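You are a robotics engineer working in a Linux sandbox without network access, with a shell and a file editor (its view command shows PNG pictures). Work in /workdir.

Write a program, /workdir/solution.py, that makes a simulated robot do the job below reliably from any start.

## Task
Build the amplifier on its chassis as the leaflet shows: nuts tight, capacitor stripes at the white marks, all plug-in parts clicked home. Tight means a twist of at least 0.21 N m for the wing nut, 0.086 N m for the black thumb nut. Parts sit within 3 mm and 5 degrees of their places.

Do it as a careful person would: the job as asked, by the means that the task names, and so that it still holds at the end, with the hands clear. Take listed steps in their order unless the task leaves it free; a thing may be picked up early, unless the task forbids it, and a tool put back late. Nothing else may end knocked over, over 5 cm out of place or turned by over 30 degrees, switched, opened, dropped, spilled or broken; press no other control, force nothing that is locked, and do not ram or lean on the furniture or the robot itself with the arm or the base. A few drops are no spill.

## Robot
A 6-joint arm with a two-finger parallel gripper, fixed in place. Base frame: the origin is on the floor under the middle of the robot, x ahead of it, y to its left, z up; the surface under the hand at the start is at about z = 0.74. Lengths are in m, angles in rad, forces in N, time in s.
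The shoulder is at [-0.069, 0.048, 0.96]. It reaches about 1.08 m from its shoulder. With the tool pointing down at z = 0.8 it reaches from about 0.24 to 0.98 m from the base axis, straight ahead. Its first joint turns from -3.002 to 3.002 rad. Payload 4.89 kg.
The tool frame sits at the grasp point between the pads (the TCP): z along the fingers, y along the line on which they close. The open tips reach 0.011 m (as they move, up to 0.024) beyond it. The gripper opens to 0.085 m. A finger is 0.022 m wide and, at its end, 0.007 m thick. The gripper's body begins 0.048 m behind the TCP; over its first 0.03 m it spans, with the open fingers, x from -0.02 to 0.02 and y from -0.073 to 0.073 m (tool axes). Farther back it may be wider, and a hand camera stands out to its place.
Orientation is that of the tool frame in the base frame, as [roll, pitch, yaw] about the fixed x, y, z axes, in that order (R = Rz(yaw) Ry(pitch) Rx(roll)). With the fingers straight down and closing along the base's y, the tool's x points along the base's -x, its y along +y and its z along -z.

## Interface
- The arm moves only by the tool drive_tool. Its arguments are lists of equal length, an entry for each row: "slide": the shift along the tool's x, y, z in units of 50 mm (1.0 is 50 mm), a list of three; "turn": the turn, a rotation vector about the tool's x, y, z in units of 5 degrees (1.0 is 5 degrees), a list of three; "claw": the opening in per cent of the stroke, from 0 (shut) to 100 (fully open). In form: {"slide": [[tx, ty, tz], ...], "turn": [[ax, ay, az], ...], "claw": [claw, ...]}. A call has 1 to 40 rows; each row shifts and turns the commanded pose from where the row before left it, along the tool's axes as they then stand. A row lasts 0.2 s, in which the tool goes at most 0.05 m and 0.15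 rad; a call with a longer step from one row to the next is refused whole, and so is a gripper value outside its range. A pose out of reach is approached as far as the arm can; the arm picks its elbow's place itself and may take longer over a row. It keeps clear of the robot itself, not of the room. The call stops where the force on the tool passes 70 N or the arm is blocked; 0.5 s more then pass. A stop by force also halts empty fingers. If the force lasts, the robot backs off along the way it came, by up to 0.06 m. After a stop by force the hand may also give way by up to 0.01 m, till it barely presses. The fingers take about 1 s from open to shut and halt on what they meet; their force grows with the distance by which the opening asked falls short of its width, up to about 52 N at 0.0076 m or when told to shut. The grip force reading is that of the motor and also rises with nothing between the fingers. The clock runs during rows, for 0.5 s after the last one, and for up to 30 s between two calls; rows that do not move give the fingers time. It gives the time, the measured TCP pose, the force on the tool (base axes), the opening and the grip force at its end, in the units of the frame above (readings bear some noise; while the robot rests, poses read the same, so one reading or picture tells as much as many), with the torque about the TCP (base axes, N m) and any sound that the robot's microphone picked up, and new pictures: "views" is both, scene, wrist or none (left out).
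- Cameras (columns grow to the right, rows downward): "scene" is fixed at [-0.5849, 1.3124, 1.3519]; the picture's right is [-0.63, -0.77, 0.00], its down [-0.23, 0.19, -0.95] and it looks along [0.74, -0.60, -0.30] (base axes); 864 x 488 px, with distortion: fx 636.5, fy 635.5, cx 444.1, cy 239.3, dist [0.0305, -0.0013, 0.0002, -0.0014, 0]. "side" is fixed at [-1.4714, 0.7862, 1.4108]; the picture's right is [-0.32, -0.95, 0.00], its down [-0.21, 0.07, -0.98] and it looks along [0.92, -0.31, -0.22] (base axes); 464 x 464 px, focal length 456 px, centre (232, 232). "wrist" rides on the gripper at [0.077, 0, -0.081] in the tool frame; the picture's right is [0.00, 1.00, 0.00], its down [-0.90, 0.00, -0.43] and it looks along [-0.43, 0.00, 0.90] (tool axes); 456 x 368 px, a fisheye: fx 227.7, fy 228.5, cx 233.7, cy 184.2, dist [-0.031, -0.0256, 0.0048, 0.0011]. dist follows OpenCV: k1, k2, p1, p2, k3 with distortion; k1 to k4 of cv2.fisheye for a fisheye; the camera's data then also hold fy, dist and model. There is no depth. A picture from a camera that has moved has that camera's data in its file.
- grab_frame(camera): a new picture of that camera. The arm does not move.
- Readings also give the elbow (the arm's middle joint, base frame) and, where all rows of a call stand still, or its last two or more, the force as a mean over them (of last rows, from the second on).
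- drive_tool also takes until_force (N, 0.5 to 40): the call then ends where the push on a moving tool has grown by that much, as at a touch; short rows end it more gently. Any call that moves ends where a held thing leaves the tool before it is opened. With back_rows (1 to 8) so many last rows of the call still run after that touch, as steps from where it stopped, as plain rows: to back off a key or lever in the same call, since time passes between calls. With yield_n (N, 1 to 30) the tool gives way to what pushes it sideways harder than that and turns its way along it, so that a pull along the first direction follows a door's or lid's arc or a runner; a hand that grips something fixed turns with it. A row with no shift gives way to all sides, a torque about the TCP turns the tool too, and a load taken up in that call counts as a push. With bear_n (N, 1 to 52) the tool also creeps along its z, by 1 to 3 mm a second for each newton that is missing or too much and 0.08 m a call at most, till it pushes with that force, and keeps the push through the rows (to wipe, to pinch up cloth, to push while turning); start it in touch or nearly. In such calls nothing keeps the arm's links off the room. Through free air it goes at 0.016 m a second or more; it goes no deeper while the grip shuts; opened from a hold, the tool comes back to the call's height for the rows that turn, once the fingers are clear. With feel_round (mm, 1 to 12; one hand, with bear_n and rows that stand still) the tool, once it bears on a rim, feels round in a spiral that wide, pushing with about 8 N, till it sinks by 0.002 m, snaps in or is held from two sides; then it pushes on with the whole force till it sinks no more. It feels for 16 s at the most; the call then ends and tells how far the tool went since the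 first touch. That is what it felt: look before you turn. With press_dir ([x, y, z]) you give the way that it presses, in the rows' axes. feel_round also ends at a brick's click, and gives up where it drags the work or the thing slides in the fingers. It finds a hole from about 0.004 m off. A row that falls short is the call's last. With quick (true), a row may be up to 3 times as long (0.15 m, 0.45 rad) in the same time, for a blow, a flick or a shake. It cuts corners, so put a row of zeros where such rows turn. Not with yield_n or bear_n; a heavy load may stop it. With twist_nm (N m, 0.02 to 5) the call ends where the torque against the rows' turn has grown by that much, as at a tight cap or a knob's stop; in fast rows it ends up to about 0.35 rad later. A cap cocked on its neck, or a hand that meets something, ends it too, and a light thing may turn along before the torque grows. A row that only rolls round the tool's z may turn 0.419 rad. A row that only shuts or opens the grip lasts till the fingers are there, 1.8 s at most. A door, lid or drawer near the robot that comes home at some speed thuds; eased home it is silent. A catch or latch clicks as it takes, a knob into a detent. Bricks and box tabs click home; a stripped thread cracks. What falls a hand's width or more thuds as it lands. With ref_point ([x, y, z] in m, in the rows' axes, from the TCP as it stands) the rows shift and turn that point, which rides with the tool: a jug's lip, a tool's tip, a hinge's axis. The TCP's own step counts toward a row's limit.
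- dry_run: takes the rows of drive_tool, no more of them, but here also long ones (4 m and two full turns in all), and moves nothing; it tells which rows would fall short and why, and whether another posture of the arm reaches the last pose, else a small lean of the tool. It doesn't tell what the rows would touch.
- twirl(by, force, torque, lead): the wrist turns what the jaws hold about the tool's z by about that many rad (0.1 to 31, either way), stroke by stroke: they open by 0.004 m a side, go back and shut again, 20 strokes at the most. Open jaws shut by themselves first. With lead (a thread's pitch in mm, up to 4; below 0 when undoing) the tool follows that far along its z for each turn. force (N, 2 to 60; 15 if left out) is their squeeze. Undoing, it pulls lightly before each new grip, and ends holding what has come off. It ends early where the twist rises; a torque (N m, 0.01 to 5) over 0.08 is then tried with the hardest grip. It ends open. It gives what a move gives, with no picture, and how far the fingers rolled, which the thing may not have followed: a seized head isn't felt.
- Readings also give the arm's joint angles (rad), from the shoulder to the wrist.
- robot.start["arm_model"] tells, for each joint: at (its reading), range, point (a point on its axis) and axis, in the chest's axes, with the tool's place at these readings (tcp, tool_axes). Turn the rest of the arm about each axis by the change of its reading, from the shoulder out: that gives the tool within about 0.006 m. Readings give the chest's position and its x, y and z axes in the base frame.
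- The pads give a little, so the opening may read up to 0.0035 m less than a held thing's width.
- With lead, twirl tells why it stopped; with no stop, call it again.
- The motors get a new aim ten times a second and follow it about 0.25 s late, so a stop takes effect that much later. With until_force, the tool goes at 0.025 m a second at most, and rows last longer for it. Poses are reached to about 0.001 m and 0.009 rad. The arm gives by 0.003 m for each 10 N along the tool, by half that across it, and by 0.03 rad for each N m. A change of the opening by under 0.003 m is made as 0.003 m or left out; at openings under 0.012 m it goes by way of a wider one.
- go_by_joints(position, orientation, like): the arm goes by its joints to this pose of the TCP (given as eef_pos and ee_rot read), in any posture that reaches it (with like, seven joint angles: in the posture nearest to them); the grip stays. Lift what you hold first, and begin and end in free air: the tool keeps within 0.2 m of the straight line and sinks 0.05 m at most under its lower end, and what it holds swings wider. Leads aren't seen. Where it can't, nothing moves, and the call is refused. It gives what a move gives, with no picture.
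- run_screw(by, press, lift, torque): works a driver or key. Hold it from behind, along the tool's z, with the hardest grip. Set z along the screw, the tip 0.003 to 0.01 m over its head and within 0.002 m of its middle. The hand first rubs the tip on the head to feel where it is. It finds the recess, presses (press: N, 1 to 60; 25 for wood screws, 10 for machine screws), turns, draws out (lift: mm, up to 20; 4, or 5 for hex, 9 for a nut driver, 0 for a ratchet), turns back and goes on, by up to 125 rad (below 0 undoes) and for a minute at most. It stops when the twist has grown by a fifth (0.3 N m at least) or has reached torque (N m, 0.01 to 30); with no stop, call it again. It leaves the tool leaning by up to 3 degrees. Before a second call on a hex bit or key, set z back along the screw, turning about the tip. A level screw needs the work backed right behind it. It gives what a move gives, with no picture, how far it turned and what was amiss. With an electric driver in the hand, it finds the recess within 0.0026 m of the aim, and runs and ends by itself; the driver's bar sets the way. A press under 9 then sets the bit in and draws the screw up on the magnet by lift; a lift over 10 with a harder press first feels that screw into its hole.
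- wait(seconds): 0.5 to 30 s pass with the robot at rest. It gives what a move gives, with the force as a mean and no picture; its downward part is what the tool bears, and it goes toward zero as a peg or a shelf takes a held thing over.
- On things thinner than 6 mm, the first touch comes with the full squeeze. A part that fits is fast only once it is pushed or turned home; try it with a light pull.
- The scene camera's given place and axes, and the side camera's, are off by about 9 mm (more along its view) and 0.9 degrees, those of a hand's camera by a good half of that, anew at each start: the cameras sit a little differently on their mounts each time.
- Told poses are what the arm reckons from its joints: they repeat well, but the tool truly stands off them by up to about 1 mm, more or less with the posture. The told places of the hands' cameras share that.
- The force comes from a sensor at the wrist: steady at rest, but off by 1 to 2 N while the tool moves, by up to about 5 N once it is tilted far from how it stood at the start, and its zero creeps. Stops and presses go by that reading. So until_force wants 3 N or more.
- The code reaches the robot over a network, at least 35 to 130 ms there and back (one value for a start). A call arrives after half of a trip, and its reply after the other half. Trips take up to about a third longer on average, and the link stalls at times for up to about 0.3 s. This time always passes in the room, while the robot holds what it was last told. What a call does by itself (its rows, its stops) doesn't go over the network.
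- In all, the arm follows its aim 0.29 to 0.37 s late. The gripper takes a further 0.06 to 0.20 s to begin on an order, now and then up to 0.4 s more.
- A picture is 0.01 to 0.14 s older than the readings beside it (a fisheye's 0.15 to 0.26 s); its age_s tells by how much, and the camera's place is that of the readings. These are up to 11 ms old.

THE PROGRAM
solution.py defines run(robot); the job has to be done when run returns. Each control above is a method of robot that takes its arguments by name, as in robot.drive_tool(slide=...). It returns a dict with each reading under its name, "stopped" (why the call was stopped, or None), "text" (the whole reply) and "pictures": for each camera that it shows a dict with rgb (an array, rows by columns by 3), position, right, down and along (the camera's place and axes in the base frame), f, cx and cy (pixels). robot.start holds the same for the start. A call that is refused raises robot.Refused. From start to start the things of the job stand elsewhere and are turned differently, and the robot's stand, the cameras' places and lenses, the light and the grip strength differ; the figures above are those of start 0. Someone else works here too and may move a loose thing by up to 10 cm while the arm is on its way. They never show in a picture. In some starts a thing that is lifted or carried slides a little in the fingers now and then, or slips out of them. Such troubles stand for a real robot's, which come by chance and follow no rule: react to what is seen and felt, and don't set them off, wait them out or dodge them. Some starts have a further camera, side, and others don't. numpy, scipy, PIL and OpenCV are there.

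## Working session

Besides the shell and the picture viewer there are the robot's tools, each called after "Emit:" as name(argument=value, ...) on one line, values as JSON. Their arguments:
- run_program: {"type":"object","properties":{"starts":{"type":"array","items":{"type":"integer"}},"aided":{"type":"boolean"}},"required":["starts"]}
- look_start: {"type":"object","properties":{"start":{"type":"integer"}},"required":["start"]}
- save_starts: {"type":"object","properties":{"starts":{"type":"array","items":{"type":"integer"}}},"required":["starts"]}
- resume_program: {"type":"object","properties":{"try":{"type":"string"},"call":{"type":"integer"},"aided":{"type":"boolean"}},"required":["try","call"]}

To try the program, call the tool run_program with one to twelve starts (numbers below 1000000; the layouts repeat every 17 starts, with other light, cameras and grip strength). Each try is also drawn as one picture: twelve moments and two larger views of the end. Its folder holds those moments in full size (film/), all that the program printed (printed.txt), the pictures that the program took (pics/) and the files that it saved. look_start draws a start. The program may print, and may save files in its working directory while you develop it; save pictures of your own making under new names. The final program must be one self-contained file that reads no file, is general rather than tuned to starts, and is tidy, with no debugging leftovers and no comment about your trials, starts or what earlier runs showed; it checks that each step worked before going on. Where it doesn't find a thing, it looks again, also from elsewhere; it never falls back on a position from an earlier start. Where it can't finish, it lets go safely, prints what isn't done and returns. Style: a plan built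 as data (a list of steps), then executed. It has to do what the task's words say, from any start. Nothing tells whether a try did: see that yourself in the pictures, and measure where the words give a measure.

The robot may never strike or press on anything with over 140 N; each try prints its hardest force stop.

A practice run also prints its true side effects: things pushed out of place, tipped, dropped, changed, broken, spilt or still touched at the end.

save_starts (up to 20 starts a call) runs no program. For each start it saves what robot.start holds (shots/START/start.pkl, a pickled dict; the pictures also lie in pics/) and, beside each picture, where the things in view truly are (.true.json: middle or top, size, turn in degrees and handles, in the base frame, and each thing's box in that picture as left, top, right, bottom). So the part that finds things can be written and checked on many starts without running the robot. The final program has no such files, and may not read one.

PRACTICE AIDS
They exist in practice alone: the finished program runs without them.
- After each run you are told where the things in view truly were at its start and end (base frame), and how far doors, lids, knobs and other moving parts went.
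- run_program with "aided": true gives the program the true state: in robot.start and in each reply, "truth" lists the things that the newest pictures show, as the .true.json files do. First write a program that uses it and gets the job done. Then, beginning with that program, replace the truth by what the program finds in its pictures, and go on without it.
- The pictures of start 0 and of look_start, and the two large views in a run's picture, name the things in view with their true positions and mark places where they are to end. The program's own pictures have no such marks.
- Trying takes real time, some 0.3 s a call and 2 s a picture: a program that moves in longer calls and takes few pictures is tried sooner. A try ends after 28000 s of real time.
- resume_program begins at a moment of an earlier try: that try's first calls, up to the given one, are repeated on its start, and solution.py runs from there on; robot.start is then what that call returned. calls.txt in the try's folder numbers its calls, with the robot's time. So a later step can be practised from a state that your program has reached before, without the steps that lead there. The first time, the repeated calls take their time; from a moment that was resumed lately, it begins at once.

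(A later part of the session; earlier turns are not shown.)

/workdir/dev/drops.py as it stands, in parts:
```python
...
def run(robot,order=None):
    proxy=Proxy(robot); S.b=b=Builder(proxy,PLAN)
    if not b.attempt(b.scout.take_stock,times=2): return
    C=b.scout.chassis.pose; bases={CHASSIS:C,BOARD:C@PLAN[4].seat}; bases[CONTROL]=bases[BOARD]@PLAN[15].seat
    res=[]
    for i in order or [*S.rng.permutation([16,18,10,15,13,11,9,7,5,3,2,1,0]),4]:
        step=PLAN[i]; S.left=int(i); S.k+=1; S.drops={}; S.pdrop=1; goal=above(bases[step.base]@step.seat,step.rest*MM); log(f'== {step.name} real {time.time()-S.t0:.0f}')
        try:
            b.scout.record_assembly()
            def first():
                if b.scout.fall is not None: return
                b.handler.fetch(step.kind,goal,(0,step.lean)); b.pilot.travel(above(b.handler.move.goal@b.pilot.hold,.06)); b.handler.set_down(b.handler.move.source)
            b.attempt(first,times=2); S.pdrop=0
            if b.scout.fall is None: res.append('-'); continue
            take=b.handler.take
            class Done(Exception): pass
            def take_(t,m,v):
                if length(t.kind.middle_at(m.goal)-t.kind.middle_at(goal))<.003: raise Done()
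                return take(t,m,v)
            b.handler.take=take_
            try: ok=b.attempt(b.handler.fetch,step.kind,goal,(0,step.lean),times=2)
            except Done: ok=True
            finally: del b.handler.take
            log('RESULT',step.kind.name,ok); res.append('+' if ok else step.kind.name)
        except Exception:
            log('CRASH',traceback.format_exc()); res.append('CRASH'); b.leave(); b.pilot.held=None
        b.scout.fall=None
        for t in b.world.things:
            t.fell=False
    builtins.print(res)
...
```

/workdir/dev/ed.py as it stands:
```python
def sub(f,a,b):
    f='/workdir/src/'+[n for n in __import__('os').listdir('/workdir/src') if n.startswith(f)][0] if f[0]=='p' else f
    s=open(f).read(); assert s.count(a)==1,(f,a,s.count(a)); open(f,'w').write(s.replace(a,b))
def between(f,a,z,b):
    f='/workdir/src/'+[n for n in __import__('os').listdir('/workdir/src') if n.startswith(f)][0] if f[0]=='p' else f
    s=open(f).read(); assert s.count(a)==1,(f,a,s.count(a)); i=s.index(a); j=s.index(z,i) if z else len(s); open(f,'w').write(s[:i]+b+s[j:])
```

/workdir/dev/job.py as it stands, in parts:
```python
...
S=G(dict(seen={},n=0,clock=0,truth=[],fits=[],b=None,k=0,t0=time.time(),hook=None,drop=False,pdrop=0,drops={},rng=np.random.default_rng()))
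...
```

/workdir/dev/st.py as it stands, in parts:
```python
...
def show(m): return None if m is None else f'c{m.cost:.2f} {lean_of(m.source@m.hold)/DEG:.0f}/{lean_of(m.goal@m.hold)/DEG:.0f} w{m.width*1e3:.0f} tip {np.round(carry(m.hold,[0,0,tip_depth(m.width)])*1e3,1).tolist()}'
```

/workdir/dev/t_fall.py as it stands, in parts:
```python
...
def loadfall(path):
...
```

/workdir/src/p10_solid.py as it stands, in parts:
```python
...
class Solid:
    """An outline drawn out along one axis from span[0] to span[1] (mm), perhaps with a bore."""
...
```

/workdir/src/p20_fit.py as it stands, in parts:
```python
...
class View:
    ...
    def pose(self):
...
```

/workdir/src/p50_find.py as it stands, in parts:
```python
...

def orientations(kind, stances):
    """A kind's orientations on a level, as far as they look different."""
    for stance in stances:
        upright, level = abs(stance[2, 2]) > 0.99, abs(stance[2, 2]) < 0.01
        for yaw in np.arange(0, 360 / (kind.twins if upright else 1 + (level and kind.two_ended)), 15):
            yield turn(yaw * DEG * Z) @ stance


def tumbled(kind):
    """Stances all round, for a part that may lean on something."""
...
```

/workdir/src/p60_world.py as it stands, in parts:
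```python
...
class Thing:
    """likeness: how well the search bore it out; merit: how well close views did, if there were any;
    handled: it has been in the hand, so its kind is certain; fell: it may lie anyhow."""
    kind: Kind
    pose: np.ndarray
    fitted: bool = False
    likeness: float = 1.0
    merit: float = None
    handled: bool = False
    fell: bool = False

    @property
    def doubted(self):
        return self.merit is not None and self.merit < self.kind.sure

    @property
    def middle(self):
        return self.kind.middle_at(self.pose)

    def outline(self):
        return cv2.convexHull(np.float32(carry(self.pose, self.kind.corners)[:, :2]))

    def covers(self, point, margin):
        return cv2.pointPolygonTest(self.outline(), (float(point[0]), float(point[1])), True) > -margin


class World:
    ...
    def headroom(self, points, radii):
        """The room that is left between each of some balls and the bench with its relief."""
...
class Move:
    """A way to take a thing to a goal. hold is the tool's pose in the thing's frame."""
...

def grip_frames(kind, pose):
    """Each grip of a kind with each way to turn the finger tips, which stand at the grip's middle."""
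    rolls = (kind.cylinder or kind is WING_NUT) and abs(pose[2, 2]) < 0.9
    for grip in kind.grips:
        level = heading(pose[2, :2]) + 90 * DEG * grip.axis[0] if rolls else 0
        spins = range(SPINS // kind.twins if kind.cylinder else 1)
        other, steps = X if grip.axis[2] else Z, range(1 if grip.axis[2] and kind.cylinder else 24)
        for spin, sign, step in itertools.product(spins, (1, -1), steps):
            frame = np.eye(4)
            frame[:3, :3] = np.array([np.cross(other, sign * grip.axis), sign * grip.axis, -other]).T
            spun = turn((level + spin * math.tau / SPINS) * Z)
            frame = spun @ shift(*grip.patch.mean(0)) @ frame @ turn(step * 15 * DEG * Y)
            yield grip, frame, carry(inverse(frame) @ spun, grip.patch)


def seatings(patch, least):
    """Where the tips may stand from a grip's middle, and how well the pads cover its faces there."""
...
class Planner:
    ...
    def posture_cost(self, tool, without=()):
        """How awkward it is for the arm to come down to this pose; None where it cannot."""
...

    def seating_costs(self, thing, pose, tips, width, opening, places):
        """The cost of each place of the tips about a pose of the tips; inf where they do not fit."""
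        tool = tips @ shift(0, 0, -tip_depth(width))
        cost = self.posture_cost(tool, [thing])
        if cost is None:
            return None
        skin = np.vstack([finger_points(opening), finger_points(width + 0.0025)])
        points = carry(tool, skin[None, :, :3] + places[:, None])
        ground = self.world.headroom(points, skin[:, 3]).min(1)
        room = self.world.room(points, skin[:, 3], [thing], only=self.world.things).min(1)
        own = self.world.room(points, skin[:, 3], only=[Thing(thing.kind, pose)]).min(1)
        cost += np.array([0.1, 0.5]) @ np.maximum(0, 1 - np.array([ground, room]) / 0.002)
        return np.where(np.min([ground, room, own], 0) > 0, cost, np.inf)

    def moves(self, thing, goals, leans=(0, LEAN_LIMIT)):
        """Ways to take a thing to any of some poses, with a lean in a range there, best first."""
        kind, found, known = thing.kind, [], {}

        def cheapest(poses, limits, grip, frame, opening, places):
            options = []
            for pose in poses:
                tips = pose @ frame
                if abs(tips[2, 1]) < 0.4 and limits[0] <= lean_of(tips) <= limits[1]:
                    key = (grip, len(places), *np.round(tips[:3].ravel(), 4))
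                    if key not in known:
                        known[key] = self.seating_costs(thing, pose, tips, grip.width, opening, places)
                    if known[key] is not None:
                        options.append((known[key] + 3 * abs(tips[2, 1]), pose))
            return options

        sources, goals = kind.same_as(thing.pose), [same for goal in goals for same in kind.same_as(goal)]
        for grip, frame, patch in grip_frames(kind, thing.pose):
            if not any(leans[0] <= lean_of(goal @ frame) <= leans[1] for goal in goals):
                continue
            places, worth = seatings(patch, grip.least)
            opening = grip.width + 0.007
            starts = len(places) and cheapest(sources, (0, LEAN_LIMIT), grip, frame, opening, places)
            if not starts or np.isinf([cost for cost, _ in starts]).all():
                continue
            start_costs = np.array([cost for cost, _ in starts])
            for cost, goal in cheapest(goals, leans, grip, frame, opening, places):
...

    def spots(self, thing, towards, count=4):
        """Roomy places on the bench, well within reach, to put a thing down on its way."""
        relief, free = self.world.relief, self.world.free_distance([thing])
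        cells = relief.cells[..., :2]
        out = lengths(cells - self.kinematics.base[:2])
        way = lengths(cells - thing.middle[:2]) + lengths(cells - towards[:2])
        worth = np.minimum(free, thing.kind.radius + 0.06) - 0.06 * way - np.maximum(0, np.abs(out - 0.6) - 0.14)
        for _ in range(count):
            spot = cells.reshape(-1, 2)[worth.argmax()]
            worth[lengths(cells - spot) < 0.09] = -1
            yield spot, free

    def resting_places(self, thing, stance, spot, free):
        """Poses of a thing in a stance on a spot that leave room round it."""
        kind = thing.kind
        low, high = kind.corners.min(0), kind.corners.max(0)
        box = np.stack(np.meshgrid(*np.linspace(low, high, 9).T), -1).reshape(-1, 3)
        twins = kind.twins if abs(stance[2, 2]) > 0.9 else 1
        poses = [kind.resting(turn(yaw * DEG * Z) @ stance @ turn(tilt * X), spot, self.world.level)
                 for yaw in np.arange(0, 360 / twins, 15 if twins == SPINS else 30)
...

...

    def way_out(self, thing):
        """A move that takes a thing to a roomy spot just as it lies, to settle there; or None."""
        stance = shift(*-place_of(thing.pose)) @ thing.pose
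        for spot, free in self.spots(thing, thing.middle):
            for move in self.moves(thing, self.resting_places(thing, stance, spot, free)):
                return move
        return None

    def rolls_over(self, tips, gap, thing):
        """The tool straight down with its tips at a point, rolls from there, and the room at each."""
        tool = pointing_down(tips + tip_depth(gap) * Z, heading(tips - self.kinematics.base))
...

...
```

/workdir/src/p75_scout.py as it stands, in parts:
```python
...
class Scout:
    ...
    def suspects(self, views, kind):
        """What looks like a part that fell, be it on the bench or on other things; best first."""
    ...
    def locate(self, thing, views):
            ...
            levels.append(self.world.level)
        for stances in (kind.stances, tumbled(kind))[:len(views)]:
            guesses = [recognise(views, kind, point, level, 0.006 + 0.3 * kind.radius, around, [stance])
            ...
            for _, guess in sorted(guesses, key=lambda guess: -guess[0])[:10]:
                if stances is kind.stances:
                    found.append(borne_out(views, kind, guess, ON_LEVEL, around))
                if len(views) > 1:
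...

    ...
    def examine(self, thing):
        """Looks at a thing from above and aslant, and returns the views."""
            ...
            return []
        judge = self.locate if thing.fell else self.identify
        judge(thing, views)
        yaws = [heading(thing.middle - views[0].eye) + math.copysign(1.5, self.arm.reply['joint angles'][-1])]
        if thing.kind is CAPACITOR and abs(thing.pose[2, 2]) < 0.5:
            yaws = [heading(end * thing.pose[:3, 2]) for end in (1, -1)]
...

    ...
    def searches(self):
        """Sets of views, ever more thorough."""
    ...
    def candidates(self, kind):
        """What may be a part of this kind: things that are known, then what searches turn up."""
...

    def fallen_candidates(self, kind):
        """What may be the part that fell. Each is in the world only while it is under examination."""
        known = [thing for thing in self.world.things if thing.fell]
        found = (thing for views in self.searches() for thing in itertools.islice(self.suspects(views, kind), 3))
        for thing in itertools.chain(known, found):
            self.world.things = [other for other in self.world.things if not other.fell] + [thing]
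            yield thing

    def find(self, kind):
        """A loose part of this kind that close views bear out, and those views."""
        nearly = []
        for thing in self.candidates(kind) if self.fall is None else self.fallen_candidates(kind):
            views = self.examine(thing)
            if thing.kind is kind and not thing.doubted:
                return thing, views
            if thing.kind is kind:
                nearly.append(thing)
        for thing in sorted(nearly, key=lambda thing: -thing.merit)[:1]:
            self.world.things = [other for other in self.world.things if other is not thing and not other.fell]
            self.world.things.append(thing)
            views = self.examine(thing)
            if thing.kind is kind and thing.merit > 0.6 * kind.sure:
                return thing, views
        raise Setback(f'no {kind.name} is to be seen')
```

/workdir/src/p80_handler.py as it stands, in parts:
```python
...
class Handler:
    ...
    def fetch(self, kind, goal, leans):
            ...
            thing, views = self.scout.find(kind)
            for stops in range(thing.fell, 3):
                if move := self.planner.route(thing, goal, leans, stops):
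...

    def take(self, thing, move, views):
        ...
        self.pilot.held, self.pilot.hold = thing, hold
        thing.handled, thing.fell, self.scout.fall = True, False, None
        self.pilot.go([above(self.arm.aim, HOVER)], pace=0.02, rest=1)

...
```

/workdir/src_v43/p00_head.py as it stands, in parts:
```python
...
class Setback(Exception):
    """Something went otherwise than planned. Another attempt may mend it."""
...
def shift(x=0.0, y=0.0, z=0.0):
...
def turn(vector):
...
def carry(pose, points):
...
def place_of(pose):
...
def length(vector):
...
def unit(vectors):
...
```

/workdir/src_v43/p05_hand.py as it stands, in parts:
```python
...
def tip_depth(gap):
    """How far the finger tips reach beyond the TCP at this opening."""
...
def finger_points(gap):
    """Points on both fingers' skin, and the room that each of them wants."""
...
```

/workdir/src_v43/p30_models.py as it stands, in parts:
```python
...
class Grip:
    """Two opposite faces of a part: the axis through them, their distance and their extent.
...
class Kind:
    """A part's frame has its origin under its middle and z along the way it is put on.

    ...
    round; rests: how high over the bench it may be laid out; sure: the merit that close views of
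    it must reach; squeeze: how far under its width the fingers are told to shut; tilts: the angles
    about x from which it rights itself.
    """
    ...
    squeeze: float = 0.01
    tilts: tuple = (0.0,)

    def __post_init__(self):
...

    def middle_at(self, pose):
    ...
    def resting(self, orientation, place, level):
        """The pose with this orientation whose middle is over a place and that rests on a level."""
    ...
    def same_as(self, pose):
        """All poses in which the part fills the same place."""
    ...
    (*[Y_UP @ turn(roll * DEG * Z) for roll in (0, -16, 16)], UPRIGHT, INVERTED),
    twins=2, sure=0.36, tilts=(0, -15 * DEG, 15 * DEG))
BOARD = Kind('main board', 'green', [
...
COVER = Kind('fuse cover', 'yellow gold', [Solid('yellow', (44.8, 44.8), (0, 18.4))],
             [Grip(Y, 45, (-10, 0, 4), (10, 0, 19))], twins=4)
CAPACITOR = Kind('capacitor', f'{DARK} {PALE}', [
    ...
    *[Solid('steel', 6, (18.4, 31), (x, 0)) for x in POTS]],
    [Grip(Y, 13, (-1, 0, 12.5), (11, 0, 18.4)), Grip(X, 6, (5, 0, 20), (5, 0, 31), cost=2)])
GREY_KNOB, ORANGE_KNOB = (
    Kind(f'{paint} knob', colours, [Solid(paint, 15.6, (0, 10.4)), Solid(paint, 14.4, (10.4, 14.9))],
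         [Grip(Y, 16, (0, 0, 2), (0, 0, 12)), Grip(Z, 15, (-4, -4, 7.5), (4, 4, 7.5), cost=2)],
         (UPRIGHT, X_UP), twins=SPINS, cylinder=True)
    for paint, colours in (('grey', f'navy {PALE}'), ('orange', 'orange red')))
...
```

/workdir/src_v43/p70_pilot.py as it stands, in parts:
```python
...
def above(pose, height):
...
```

View /workdir/pics/a.png

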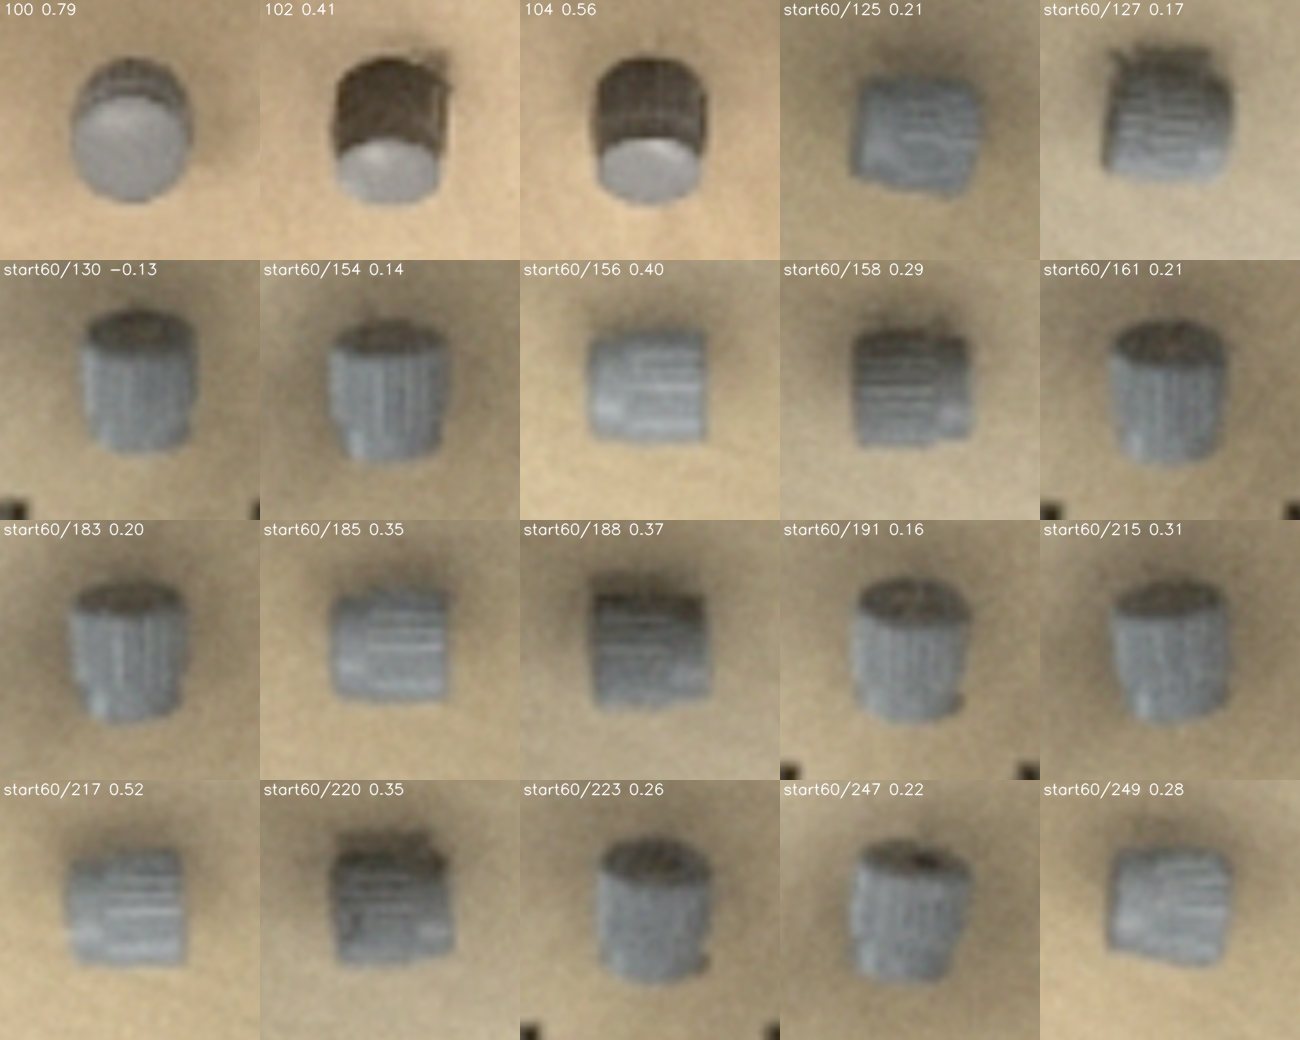

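```bash
cd /workdir/dev && python - <<'E'
from ed import *
between('p60','    def seating_costs(','    def spots(','''    def seating_costs(self, thing, pose, tips, width, opening, places):
        """The cost of each place of the tips about a pose of the tips; inf where they do not fit."""
        tool = tips @ shift(0, 0, -tip_depth(width))
        skin = np.vstack([finger_points(opening), finger_points(width + 0.0025)])
        lowest = (carry(tool, skin[:, :3])[:, 2] - skin[:, 3]).min() + places @ tool[2, :3]
        fit, costs = np.flatnonzero(lowest > self.world.level), np.full(len(places), np.inf)
        cost = self.posture_cost(tool, [thing]) if len(fit) else None
        if cost is not None:
            points = carry(tool, skin[None, :, :3] + places[fit, None])
            ground = self.world.headroom(points, skin[:, 3]).min(1)
            room = self.world.room(points, skin[:, 3], [thing], only=self.world.things).min(1)
            own = self.world.room(points, skin[:, 3], only=[Thing(thing.kind, pose)]).min(1)
            cost += np.array([0.1, 0.5]) @ np.maximum(0, 1 - np.array([ground, room]) / 0.002)
            costs[fit] = np.where(np.min([ground, room, own], 0) > 0, cost, np.inf)
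        return costs

    def moves(self, thing, goals, leans=(0, LEAN_LIMIT)):
        """Ways to take a thing to any of some poses, with a lean in a range there, best first."""
        kind, found, known = thing.kind, [], {}

        def suitable(poses, limits, spread):
            """The poses in which the frame leans within limits and its fingers stand about level."""
            ups = poses[:, 2, :3] @ frame[:3, :3]
            slopes, angles = np.abs(ups[:, 1]), np.arccos(np.clip(-ups[:, 2], -1, 1))
            good = (slopes < 0.4) & (limits[0] <= angles) & (angles <= limits[1])
            return poses[good & (slopes <= slopes[good].min(initial=1) + spread)]

        def costs_at(pose):
            tips = pose @ frame
            key = (grip, places.tobytes(), *np.round(tips[:3].ravel(), 4))
            if key not in known:
                known[key] = self.seating_costs(thing, pose, tips, grip.width, opening, places)
            return known[key] + 3 * abs(tips[2, 1])

        sources = np.array(kind.same_as(thing.pose))
        goals = np.array([same for goal in goals for same in kind.same_as(goal)]).reshape(-1, 4, 4)
        for grip, frame, patch in grip_frames(kind, thing.pose):
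            starts, ends = suitable(sources, (0, LEAN_LIMIT), 1), suitable(goals, leans, 0.1)
            if not len(starts) or not len(ends):
                continue
            places, worth = seatings(patch, grip.least)
            opening = min(STROKE, grip.width + 0.007)
            start_costs = np.array([costs_at(start) for start in starts])
            for goal in ends if np.isfinite(start_costs).any() else ():
                total = grip.cost + costs_at(goal) + start_costs.min(0) - worth
                best = total.argmin()
                if np.isfinite(total[best]):
                    hold = frame @ shift(*places[best] - tip_depth(grip.width) * Z)
                    found.append(Move(total[best], hold, grip.width, opening,
                                      starts[start_costs[:, best].argmin()], goal))
        return sorted(found, key=lambda move: move.cost)

''')
between('p60','        twins = kind.twins if abs(stance[2, 2]) > 0.9 else 1\n','    def way_out(','''        poses = [kind.resting(orientation, spot, self.world.level)
                 for tilt in (kind.tilts if stance is UPRIGHT else [0])
                 for orientation in orientations(kind, [stance @ turn(tilt * DEG * X)], 30)]
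        return [pose for pose in poses if self.world.relief.at(free, carry(pose, box)).min() > 0.012]

    def route(self, thing, goal, leans, stops):
        """The first move of a way to a goal on which a thing is put down so many times; or None.

        At its last stop it stands upright, if it is of a kind that can.
        """
        if not stops:
            return next(iter(self.moves(thing, [goal], leans)), None)
        upright = [stance for stance in thing.kind.stances if stance is UPRIGHT]
        others = [stance for stance in thing.kind.stances + thing.kind.tumbles if stance is not UPRIGHT]
        source = thing.pose
        for stance in (upright or others) if stops == 1 else others:
            for spot, free in self.spots(thing, place_of(goal), 4 // stops):
                tried = []
                for move in self.moves(thing, self.resting_places(thing, stance, spot, free)):
                    settled = move.goal if stance is not UPRIGHT else righted(thing.kind, move.goal)
                    if len(tried) < 12 // stops ** 2 and all(length(settled[:3, 2] - a) > 0.01 for a in tried):
                        tried.append(settled[:3, 2])
                        thing.pose = settled
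                        onward = self.route(thing, goal, leans, stops - 1)
                        thing.pose = source
                        if onward:
                            return move
        return None

''')
sub('p60','''def grip_frames(kind, pose):''','''def righted(kind, pose):
    """Where a part comes to stand that is let go of at a slant."""
    axis = np.cross(pose[:3, 2], Z * np.sign(pose[2, 2]))
    upright = turn(unit(axis) * math.asin(min(1, length(axis)))) @ pose
    return kind.resting(upright, kind.middle_at(pose), kind.lowest(pose))


def grip_frames(kind, pose):''')
sub('p50','''def orientations(kind, stances):''','''def orientations(kind, stances, step=15):''')
sub('p50','''1 + (level and kind.two_ended)), 15):''','''1 + (level and kind.two_ended)), step):''')
sub('p30','''    it must reach; squeeze: how far under its width the fingers are told to shut; tilts: the angles
    about x from which it rights itself.''','''    it must reach; squeeze: how far under its width the fingers are told to shut; tilts: the angles
    about x (degrees) from which it rights itself; tumbles: more ways it can rest after a fall.''')
sub('p30','''    tilts: tuple = (0.0,)
''','''    tilts: tuple = (0,)
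    tumbles: tuple = ()
''')
sub('p30','tilts=(0, -15 * DEG, 15 * DEG))','tilts=(0, -15, 15))')
sub('p30','''             [Grip(Y, 45, (-10, 0, 4), (10, 0, 19))], twins=4)''','''             [Grip(Y, 45, (-10, 0, 4), (10, 0, 19))], twins=4, tumbles=(X_UP, INVERTED))''')
sub('p30','''Grip(X, 6, (5, 0, 20), (5, 0, 31), cost=2)])''','''Grip(X, 6, (5, 0, 20), (5, 0, 31), cost=2),
     Grip(X, 80, (0, -12, 10), (0, 12, 10), cost=2)],
    tilts=(0, -30, 30), tumbles=tuple(turn(roll * DEG * X) for roll in (-124, -68, 68, 124)))''')
sub('p30','''         (UPRIGHT, X_UP), twins=SPINS, cylinder=True)''','''         twins=SPINS, cylinder=True, tilts=(0, 15, 30), tumbles=(X_UP, INVERTED))''')
sub('p75','''        for stances in (kind.stances, tumbled(kind))[:len(views)]:''','''        stable = kind.stances + kind.tumbles
        for stances in (stable, tumbled(kind))[:len(views)]:''')
sub('p75','if stances is kind.stances:','if stances is stable:')
sub('p75','''        judge = self.locate if thing.fell else self.identify''','''        judge = self.locate if thing.fell or thing.handled and kind.tumbles else self.identify''')
E
cat > t_route.py <<'E'
from t_fall import *
b,V,t,p0,truth=loadfall('../runs/044_start60/ex0074.pkl'); C=b.scout.chassis.pose
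B=C@PLAN[4].seat; bases={CHASSIS:C,BOARD:B,CONTROL:B@PLAN[15].seat}
cases=[(16,X_UP),(16,INVERTED),(15,turn(124*DEG*X)),(15,turn(-68*DEG*X)),(10,X_UP),(10,INVERTED),(1,X_UP),(13,INVERTED),(13,Y_UP),(13,X_UP),(13,X_DOWN),(13,UPRIGHT),(3,INVERTED),(3,Y_UP),(5,INVERTED),(5,X_UP),(11,INVERTED),(11,X_UP),(9,INVERTED),(9,X_UP),(9,Y_UP),(7,UPRIGHT),(0,turn(60*DEG*X)),(2,X_UP)]
for i,st in cases:
    step=PLAN[i]; goal=above(bases[step.base]@step.seat,step.rest*MM); t.kind=step.kind
    t.pose=t.kind.resting(turn(.7*Z)@st,carry(C,(.275,-.15,0)),b.world.level); out=[]
    for k in range(4):
        t0=time.time()
        for stops in range(3):
            if m:=b.planner.route(t,goal,(0,step.lean),stops): break
        out.append(f'[{stops} {show(m)} -> {m and round(math.acos(np.clip(m.goal[2,2],-1,1))/DEG)} {time.time()-t0:.1f}s]')
        if not m or not stops: break
        t.pose=righted(t.kind,m.goal) if abs(m.goal[2,2])>.8 else m.goal
    print(t.kind.name,round(math.acos(st[2,2])/DEG),*out)
E
python t_route.py 2>&1 | cut -c1-250
```

```text
grey knob 90 [1 c-0.73 15/45 w16 tip [-3.7, 0.0, 8.1] -> 30 2.8s] [0 c-0.86 0/0 w16 tip [0.0, 0.0, 1.0] -> 0 0.9s]
grey knob 180 [2 c0.05 30/60 w16 tip [3.8, 0.0, 8.4] -> 90 4.1s] [1 c-0.73 15/45 w16 tip [-3.7, 0.0, 8.1] -> 30 3.4s] [0 c-0.86 0/0 w16 tip [0.0, 0.0, 1.0] -> 0 0.9s]
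control board 124 [1 c1.58 34/60 w80 tip [0.0, -6.0, 10.0] -> 30 0.9s] [0 c-0.88 0/0 w13 tip [5.0, 0.0, 11.5] -> 0 0.3s]
control board 68 [1 c1.12 23/15 w80 tip [0.0, 7.4, 2.6] -> 30 7.8s] [0 c-0.89 0/0 w13 tip [5.0, 0.0, 11.5] -> 0 0.2s]
fuse cover 90 [1 c-0.37 30/60 w45 tip [-11.0, 0.0, 9.8] -> 0 0.7s] [0 c-0.85 0/0 w45 tip [-0.0, 0.0, 2.0] -> 0 0.2s]
fuse cover 180 [2 c-0.16 30/60 w45 tip [-0.7, 0.0, 12.8] -> 90 1.9s] [1 c-0.37 30/60 w45 tip [-11.0, 0.0, 9.8] -> 0 0.4s] [0 c-0.85 0/0 w45 tip [-0.0, 0.0, 2.0] -> 0 0.2s]
ring transformer 90 [1 c-0.79 60/30 w58 tip [-4.0, 0.0, 8.0] -> 0 5.6s] [0 c-1.00 0/0 w58 tip [0.0, 0.0, 6.0] -> 0 3.0s]
amplifier card 180 [1 c-0.02 30/60 w38 tip [10.8, 0.0, 35.8] -> 90 0.7s] [0 c-0.21 30/60 w38 tip [6.7, 0.0, 27.4] -> 0 0.1s]
amplifier card 90 [1 c2.13 60/30 w44 tip [2.0, -1.2, 21.8] -> 90 0.6s] [0 c-0.17 30/60 w38 tip [6.7, 0.0, 27.4] -> 0 0.4s]
amplifier card 90 [0 c-0.20 30/60 w38 tip [6.7, 0.0, 27.4] -> 0 0.3s]
amplifier card 90 [0 c1.49 30/60 w50 tip [5.1, 0.0, 27.1] -> 0 0.3s]
amplifier card 0 [0 c-0.81 0/0 w38 tip [13.3, 0.0, 15.0] -> 0 3.1s]
wing nut 180 [2 None -> None 0.4s]
wing nut 90 [1 c-0.01 15/60 w32 tip [-0.0, -2.7, 10.7] -> 15 1.4s] [0 c-1.00 0/0 w32 tip [0.0, -0.0, 6.5] -> 0 0.1s]
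thumb nut 180 [2 None -> None 5.8s]
thumb nut 90 [1 c-0.39 30/60 w16 tip [-1.5, 0.0, 11.1] -> 0 2.1s] [0 c-1.00 0/0 w16 tip [0.0, 0.0, 4.5] -> 0 1.4s]
capacitor 180 [2 c-0.30 30/60 w24 tip [-1.3, 0.0, 31.2] -> 90 5.0s] [1 c-0.43 30/60 w24 tip [-5.6, 0.0, 21.7] -> 0 3.8s] [0 c-0.99 0/0 w24 tip [0.0, 0.0, 6.0] -> 0 3.2s]
capacitor 90 [1 c-0.42 30/60 w24 tip [-5.6, 0.0, 21.7] -> 0 5.2s] [0 c-0.99 0/0 w24 tip [0.0, 0.0, 6.0] -> 0 3.2s]
relay 180 [2 c0.03 60/30 w29 tip [0.0, -0.1, 15.2] -> 90 1.2s] [1 c0.00 45/45 w29 tip [0.0, 2.1, 16.8] -> 0 0.7s] [0 c-0.99 0/0 w29 tip [0.0, -0.0, 3.0] -> 0 0.2s]
relay 90 [1 c-0.47 30/60 w13 tip [-7.3, 0.0, 13.3] -> 0 1.2s] [0 c-0.98 0/0 w29 tip [0.0, -0.0, 3.0] -> 0 0.2s]
relay 90 [1 c-0.07 30/60 w29 tip [0.0, 0.0, 17.5] -> 0 1.3s] [0 c-1.00 0/0 w29 tip [0.0, -0.0, 3.0] -> 0 0.2s]
fuse 0 [2 None -> None 13.4s]
rubber pad 60 [0 c-0.53 60/0 w56 tip [0.0, 0.0, -0.0] -> 0 0.5s]
clamp disc 90 [2 None -> None 2.0s]
```

```bash
cd /workdir/dev && python - <<'E'
from ed import *
between('p60','def righted(kind, pose):','def grip_frames(','''def righted(kind, pose, stance, share=1.0):
    """A pose turned to a stance the shortest way, or by a share of that way."""
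    up = max((same[:3, :3] @ stance[2, :3] for same in kind.same_as(pose)), key=lambda vector: vector[2])
    turned = turn(unit(np.cross(up, Z)) * share * math.acos(np.clip(up[2], -1, 1))) @ pose
    return kind.resting(turned, kind.middle_at(pose), kind.lowest(pose))


''')
sub('p60','move.goal if stance is not UPRIGHT else righted(thing.kind, move.goal)','righted(thing.kind, move.goal, stance)')
between('p60','    def way_out(','    def rolls_over(','''    def way_out(self, thing):
        """A move that turns a thing as far as may be to how it is laid out, to settle; or None."""
        spot, free = next(self.spots(thing, thing.middle))
        for share in (1, 5 / 6, 2 / 3, 1 / 2, 1 / 3, 0):
            stance = righted(thing.kind, thing.pose, thing.kind.stances[0], share)
            for move in self.moves(thing, self.resting_places(thing, stance, spot, free)):
                return move
        return None

''')
sub('p75','thing.fell or thing.handled and kind.tumbles else','thing.fell else')
sub('p80','range(thing.fell, 3)','range(self.scout.fall is not None, 3)')
sub('p80','thing.handled, thing.fell, self.scout.fall = True, False, None','thing.handled, self.scout.fall = True, None')
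sub('p60','''    handled: it has been in the hand, so its kind is certain; fell: it may lie anyhow."""''','''    handled: it has been in the hand, so its kind is certain; fell: it has fallen, so it may lie anyhow."""''')
between('p75','    def fallen_candidates(self, kind):',None,'''    def fallen_candidates(self, kind):
        """What may be the part that fell: what was last taken for it, then what searches turn up."""
        yield from [thing for thing in self.world.things if thing.fell and not thing.fitted]
        for views in self.searches():
            yield from itertools.islice(self.suspects(views, kind), 3)

    def confirm(self, thing, kind, share=1.0):
        """Close views of a thing, if they bear out its kind with a share of the usual merit."""
        self.world.things = [thing] + [other for other in self.world.things if other is not thing
                                       and (other.fitted or not (other.fell and thing.fell))]
        views = self.examine(thing)
        return views if thing.kind is kind and thing.merit >= share * kind.sure else None

    def find(self, kind):
        """A loose part of this kind that close views bear out, and those views."""
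        tried = []
        for thing in self.candidates(kind) if self.fall is None else self.fallen_candidates(kind):
            if views := self.confirm(thing, kind):
                return thing, views
            tried += [thing] * (thing.kind is kind)
        for thing in sorted(tried, key=lambda thing: -thing.merit)[:1]:
            if views := self.confirm(thing, kind, 0.6):
                return thing, views
        raise Setback(f'no {kind.name} is to be seen')
''')
sub('p75','''        if thing.kind is CAPACITOR and abs(thing.pose[2, 2]) < 0.5:''','''        if abs(thing.pose[2, 2]) < 0.5 and (kind is CAPACITOR or kind.cylinder and thing.fell):''')
sub('p30','''Kind(f'{paint} knob', colours, [Solid(paint, 15.6, (0, 10.4)), Solid(paint, 14.4, (10.4, 14.9))],''','''Kind(f'{paint} knob', colours,
         [Solid(paint, 15.6, (0, 10.4), bore=6.4), Solid(paint, 14.4, (10.4, 14.9))],''')
sub('/workdir/dev/t_route.py','''        out.append(''','''        if not m: m=b.planner.way_out(t); stops='W'
        out.append(''')
sub('/workdir/dev/t_route.py','righted(t.kind,m.goal) if abs(m.goal[2,2])>.8 else m.goal','righted(t.kind,m.goal,t.kind.stances[0] if stops=="W" else UPRIGHT) if stops=="W" or m.goal[2,2]>.8 else m.goal')
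sub('/workdir/dev/drops.py','''            t.fell=False''','''            t.fell=False''')
E
python t_route.py 2>&1 | cut -c1-250 | grep "W\|None"
```

```text
wing nut 180 [W c-0.09 0/0 w32 tip [0.0, 0.0, 15.5] -> 180 0.7s] [1 c0.03 60/15 w32 tip [0.0, 3.8, 8.1] -> 15 1.0s] [0 c-1.00 0/0 w32 tip [0.0, -0.0, 6.5] -> 0 0.1s]
thumb nut 180 [W c-0.19 60/15 w16 tip [5.6, 0.0, 8.3] -> 105 8.3s] [1 c-0.29 60/30 w16 tip [-2.7, 0.0, 6.9] -> 0 2.1s] [0 c-1.00 0/0 w16 tip [0.0, 0.0, 4.5] -> 0 1.6s]
fuse 0 [W c1.29 60/15 w6 tip [-3.2, 0.0, 14.1] -> 75 19.5s] [0 c-0.63 0/0 w32 tip [-2.0, -0.0, 16.0] -> 90 0.1s]
clamp disc 90 [W c-0.75 60/15 w48 tip [-1.9, 0.0, -1.2] -> 15 4.6s] [0 c-0.62 0/0 w48 tip [-0.0, 0.0, 4.0] -> 180 0.5s]
```

```bash
cd /workdir && cat > solution.py <<'E'
import sys; sys.path.insert(0,'/workdir/dev')
import drops
def run(robot): drops.run(robot)
E
cd dev && python - <<'E'
from ed import *
sub('/workdir/dev/drops.py',"[16,18,10,15,13,11,9,7,5,3,2,1,0]","[16,18,10,15,13,11,9,7,5,3,2,1,0]")
sub('/workdir/dev/drops.py',"        step=PLAN[i]; S.left","        if time.time()-S.t0>4500: break\n        step=PLAN[i]; S.left")
E
python t_pres.py | tail -4
```

```text
043_start59/fall0164 [(array([-217.,  -53.,   15.]), 0)]
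1.3s [(array([-199.,  -53.,   23.]), np.float64(1.59))]
   1 [-217.  -53.   15.] tilt 0 merit 1.38 0.0s
   2 [-217.  -53.   15.] tilt 0 merit 1.31 0.2s
```

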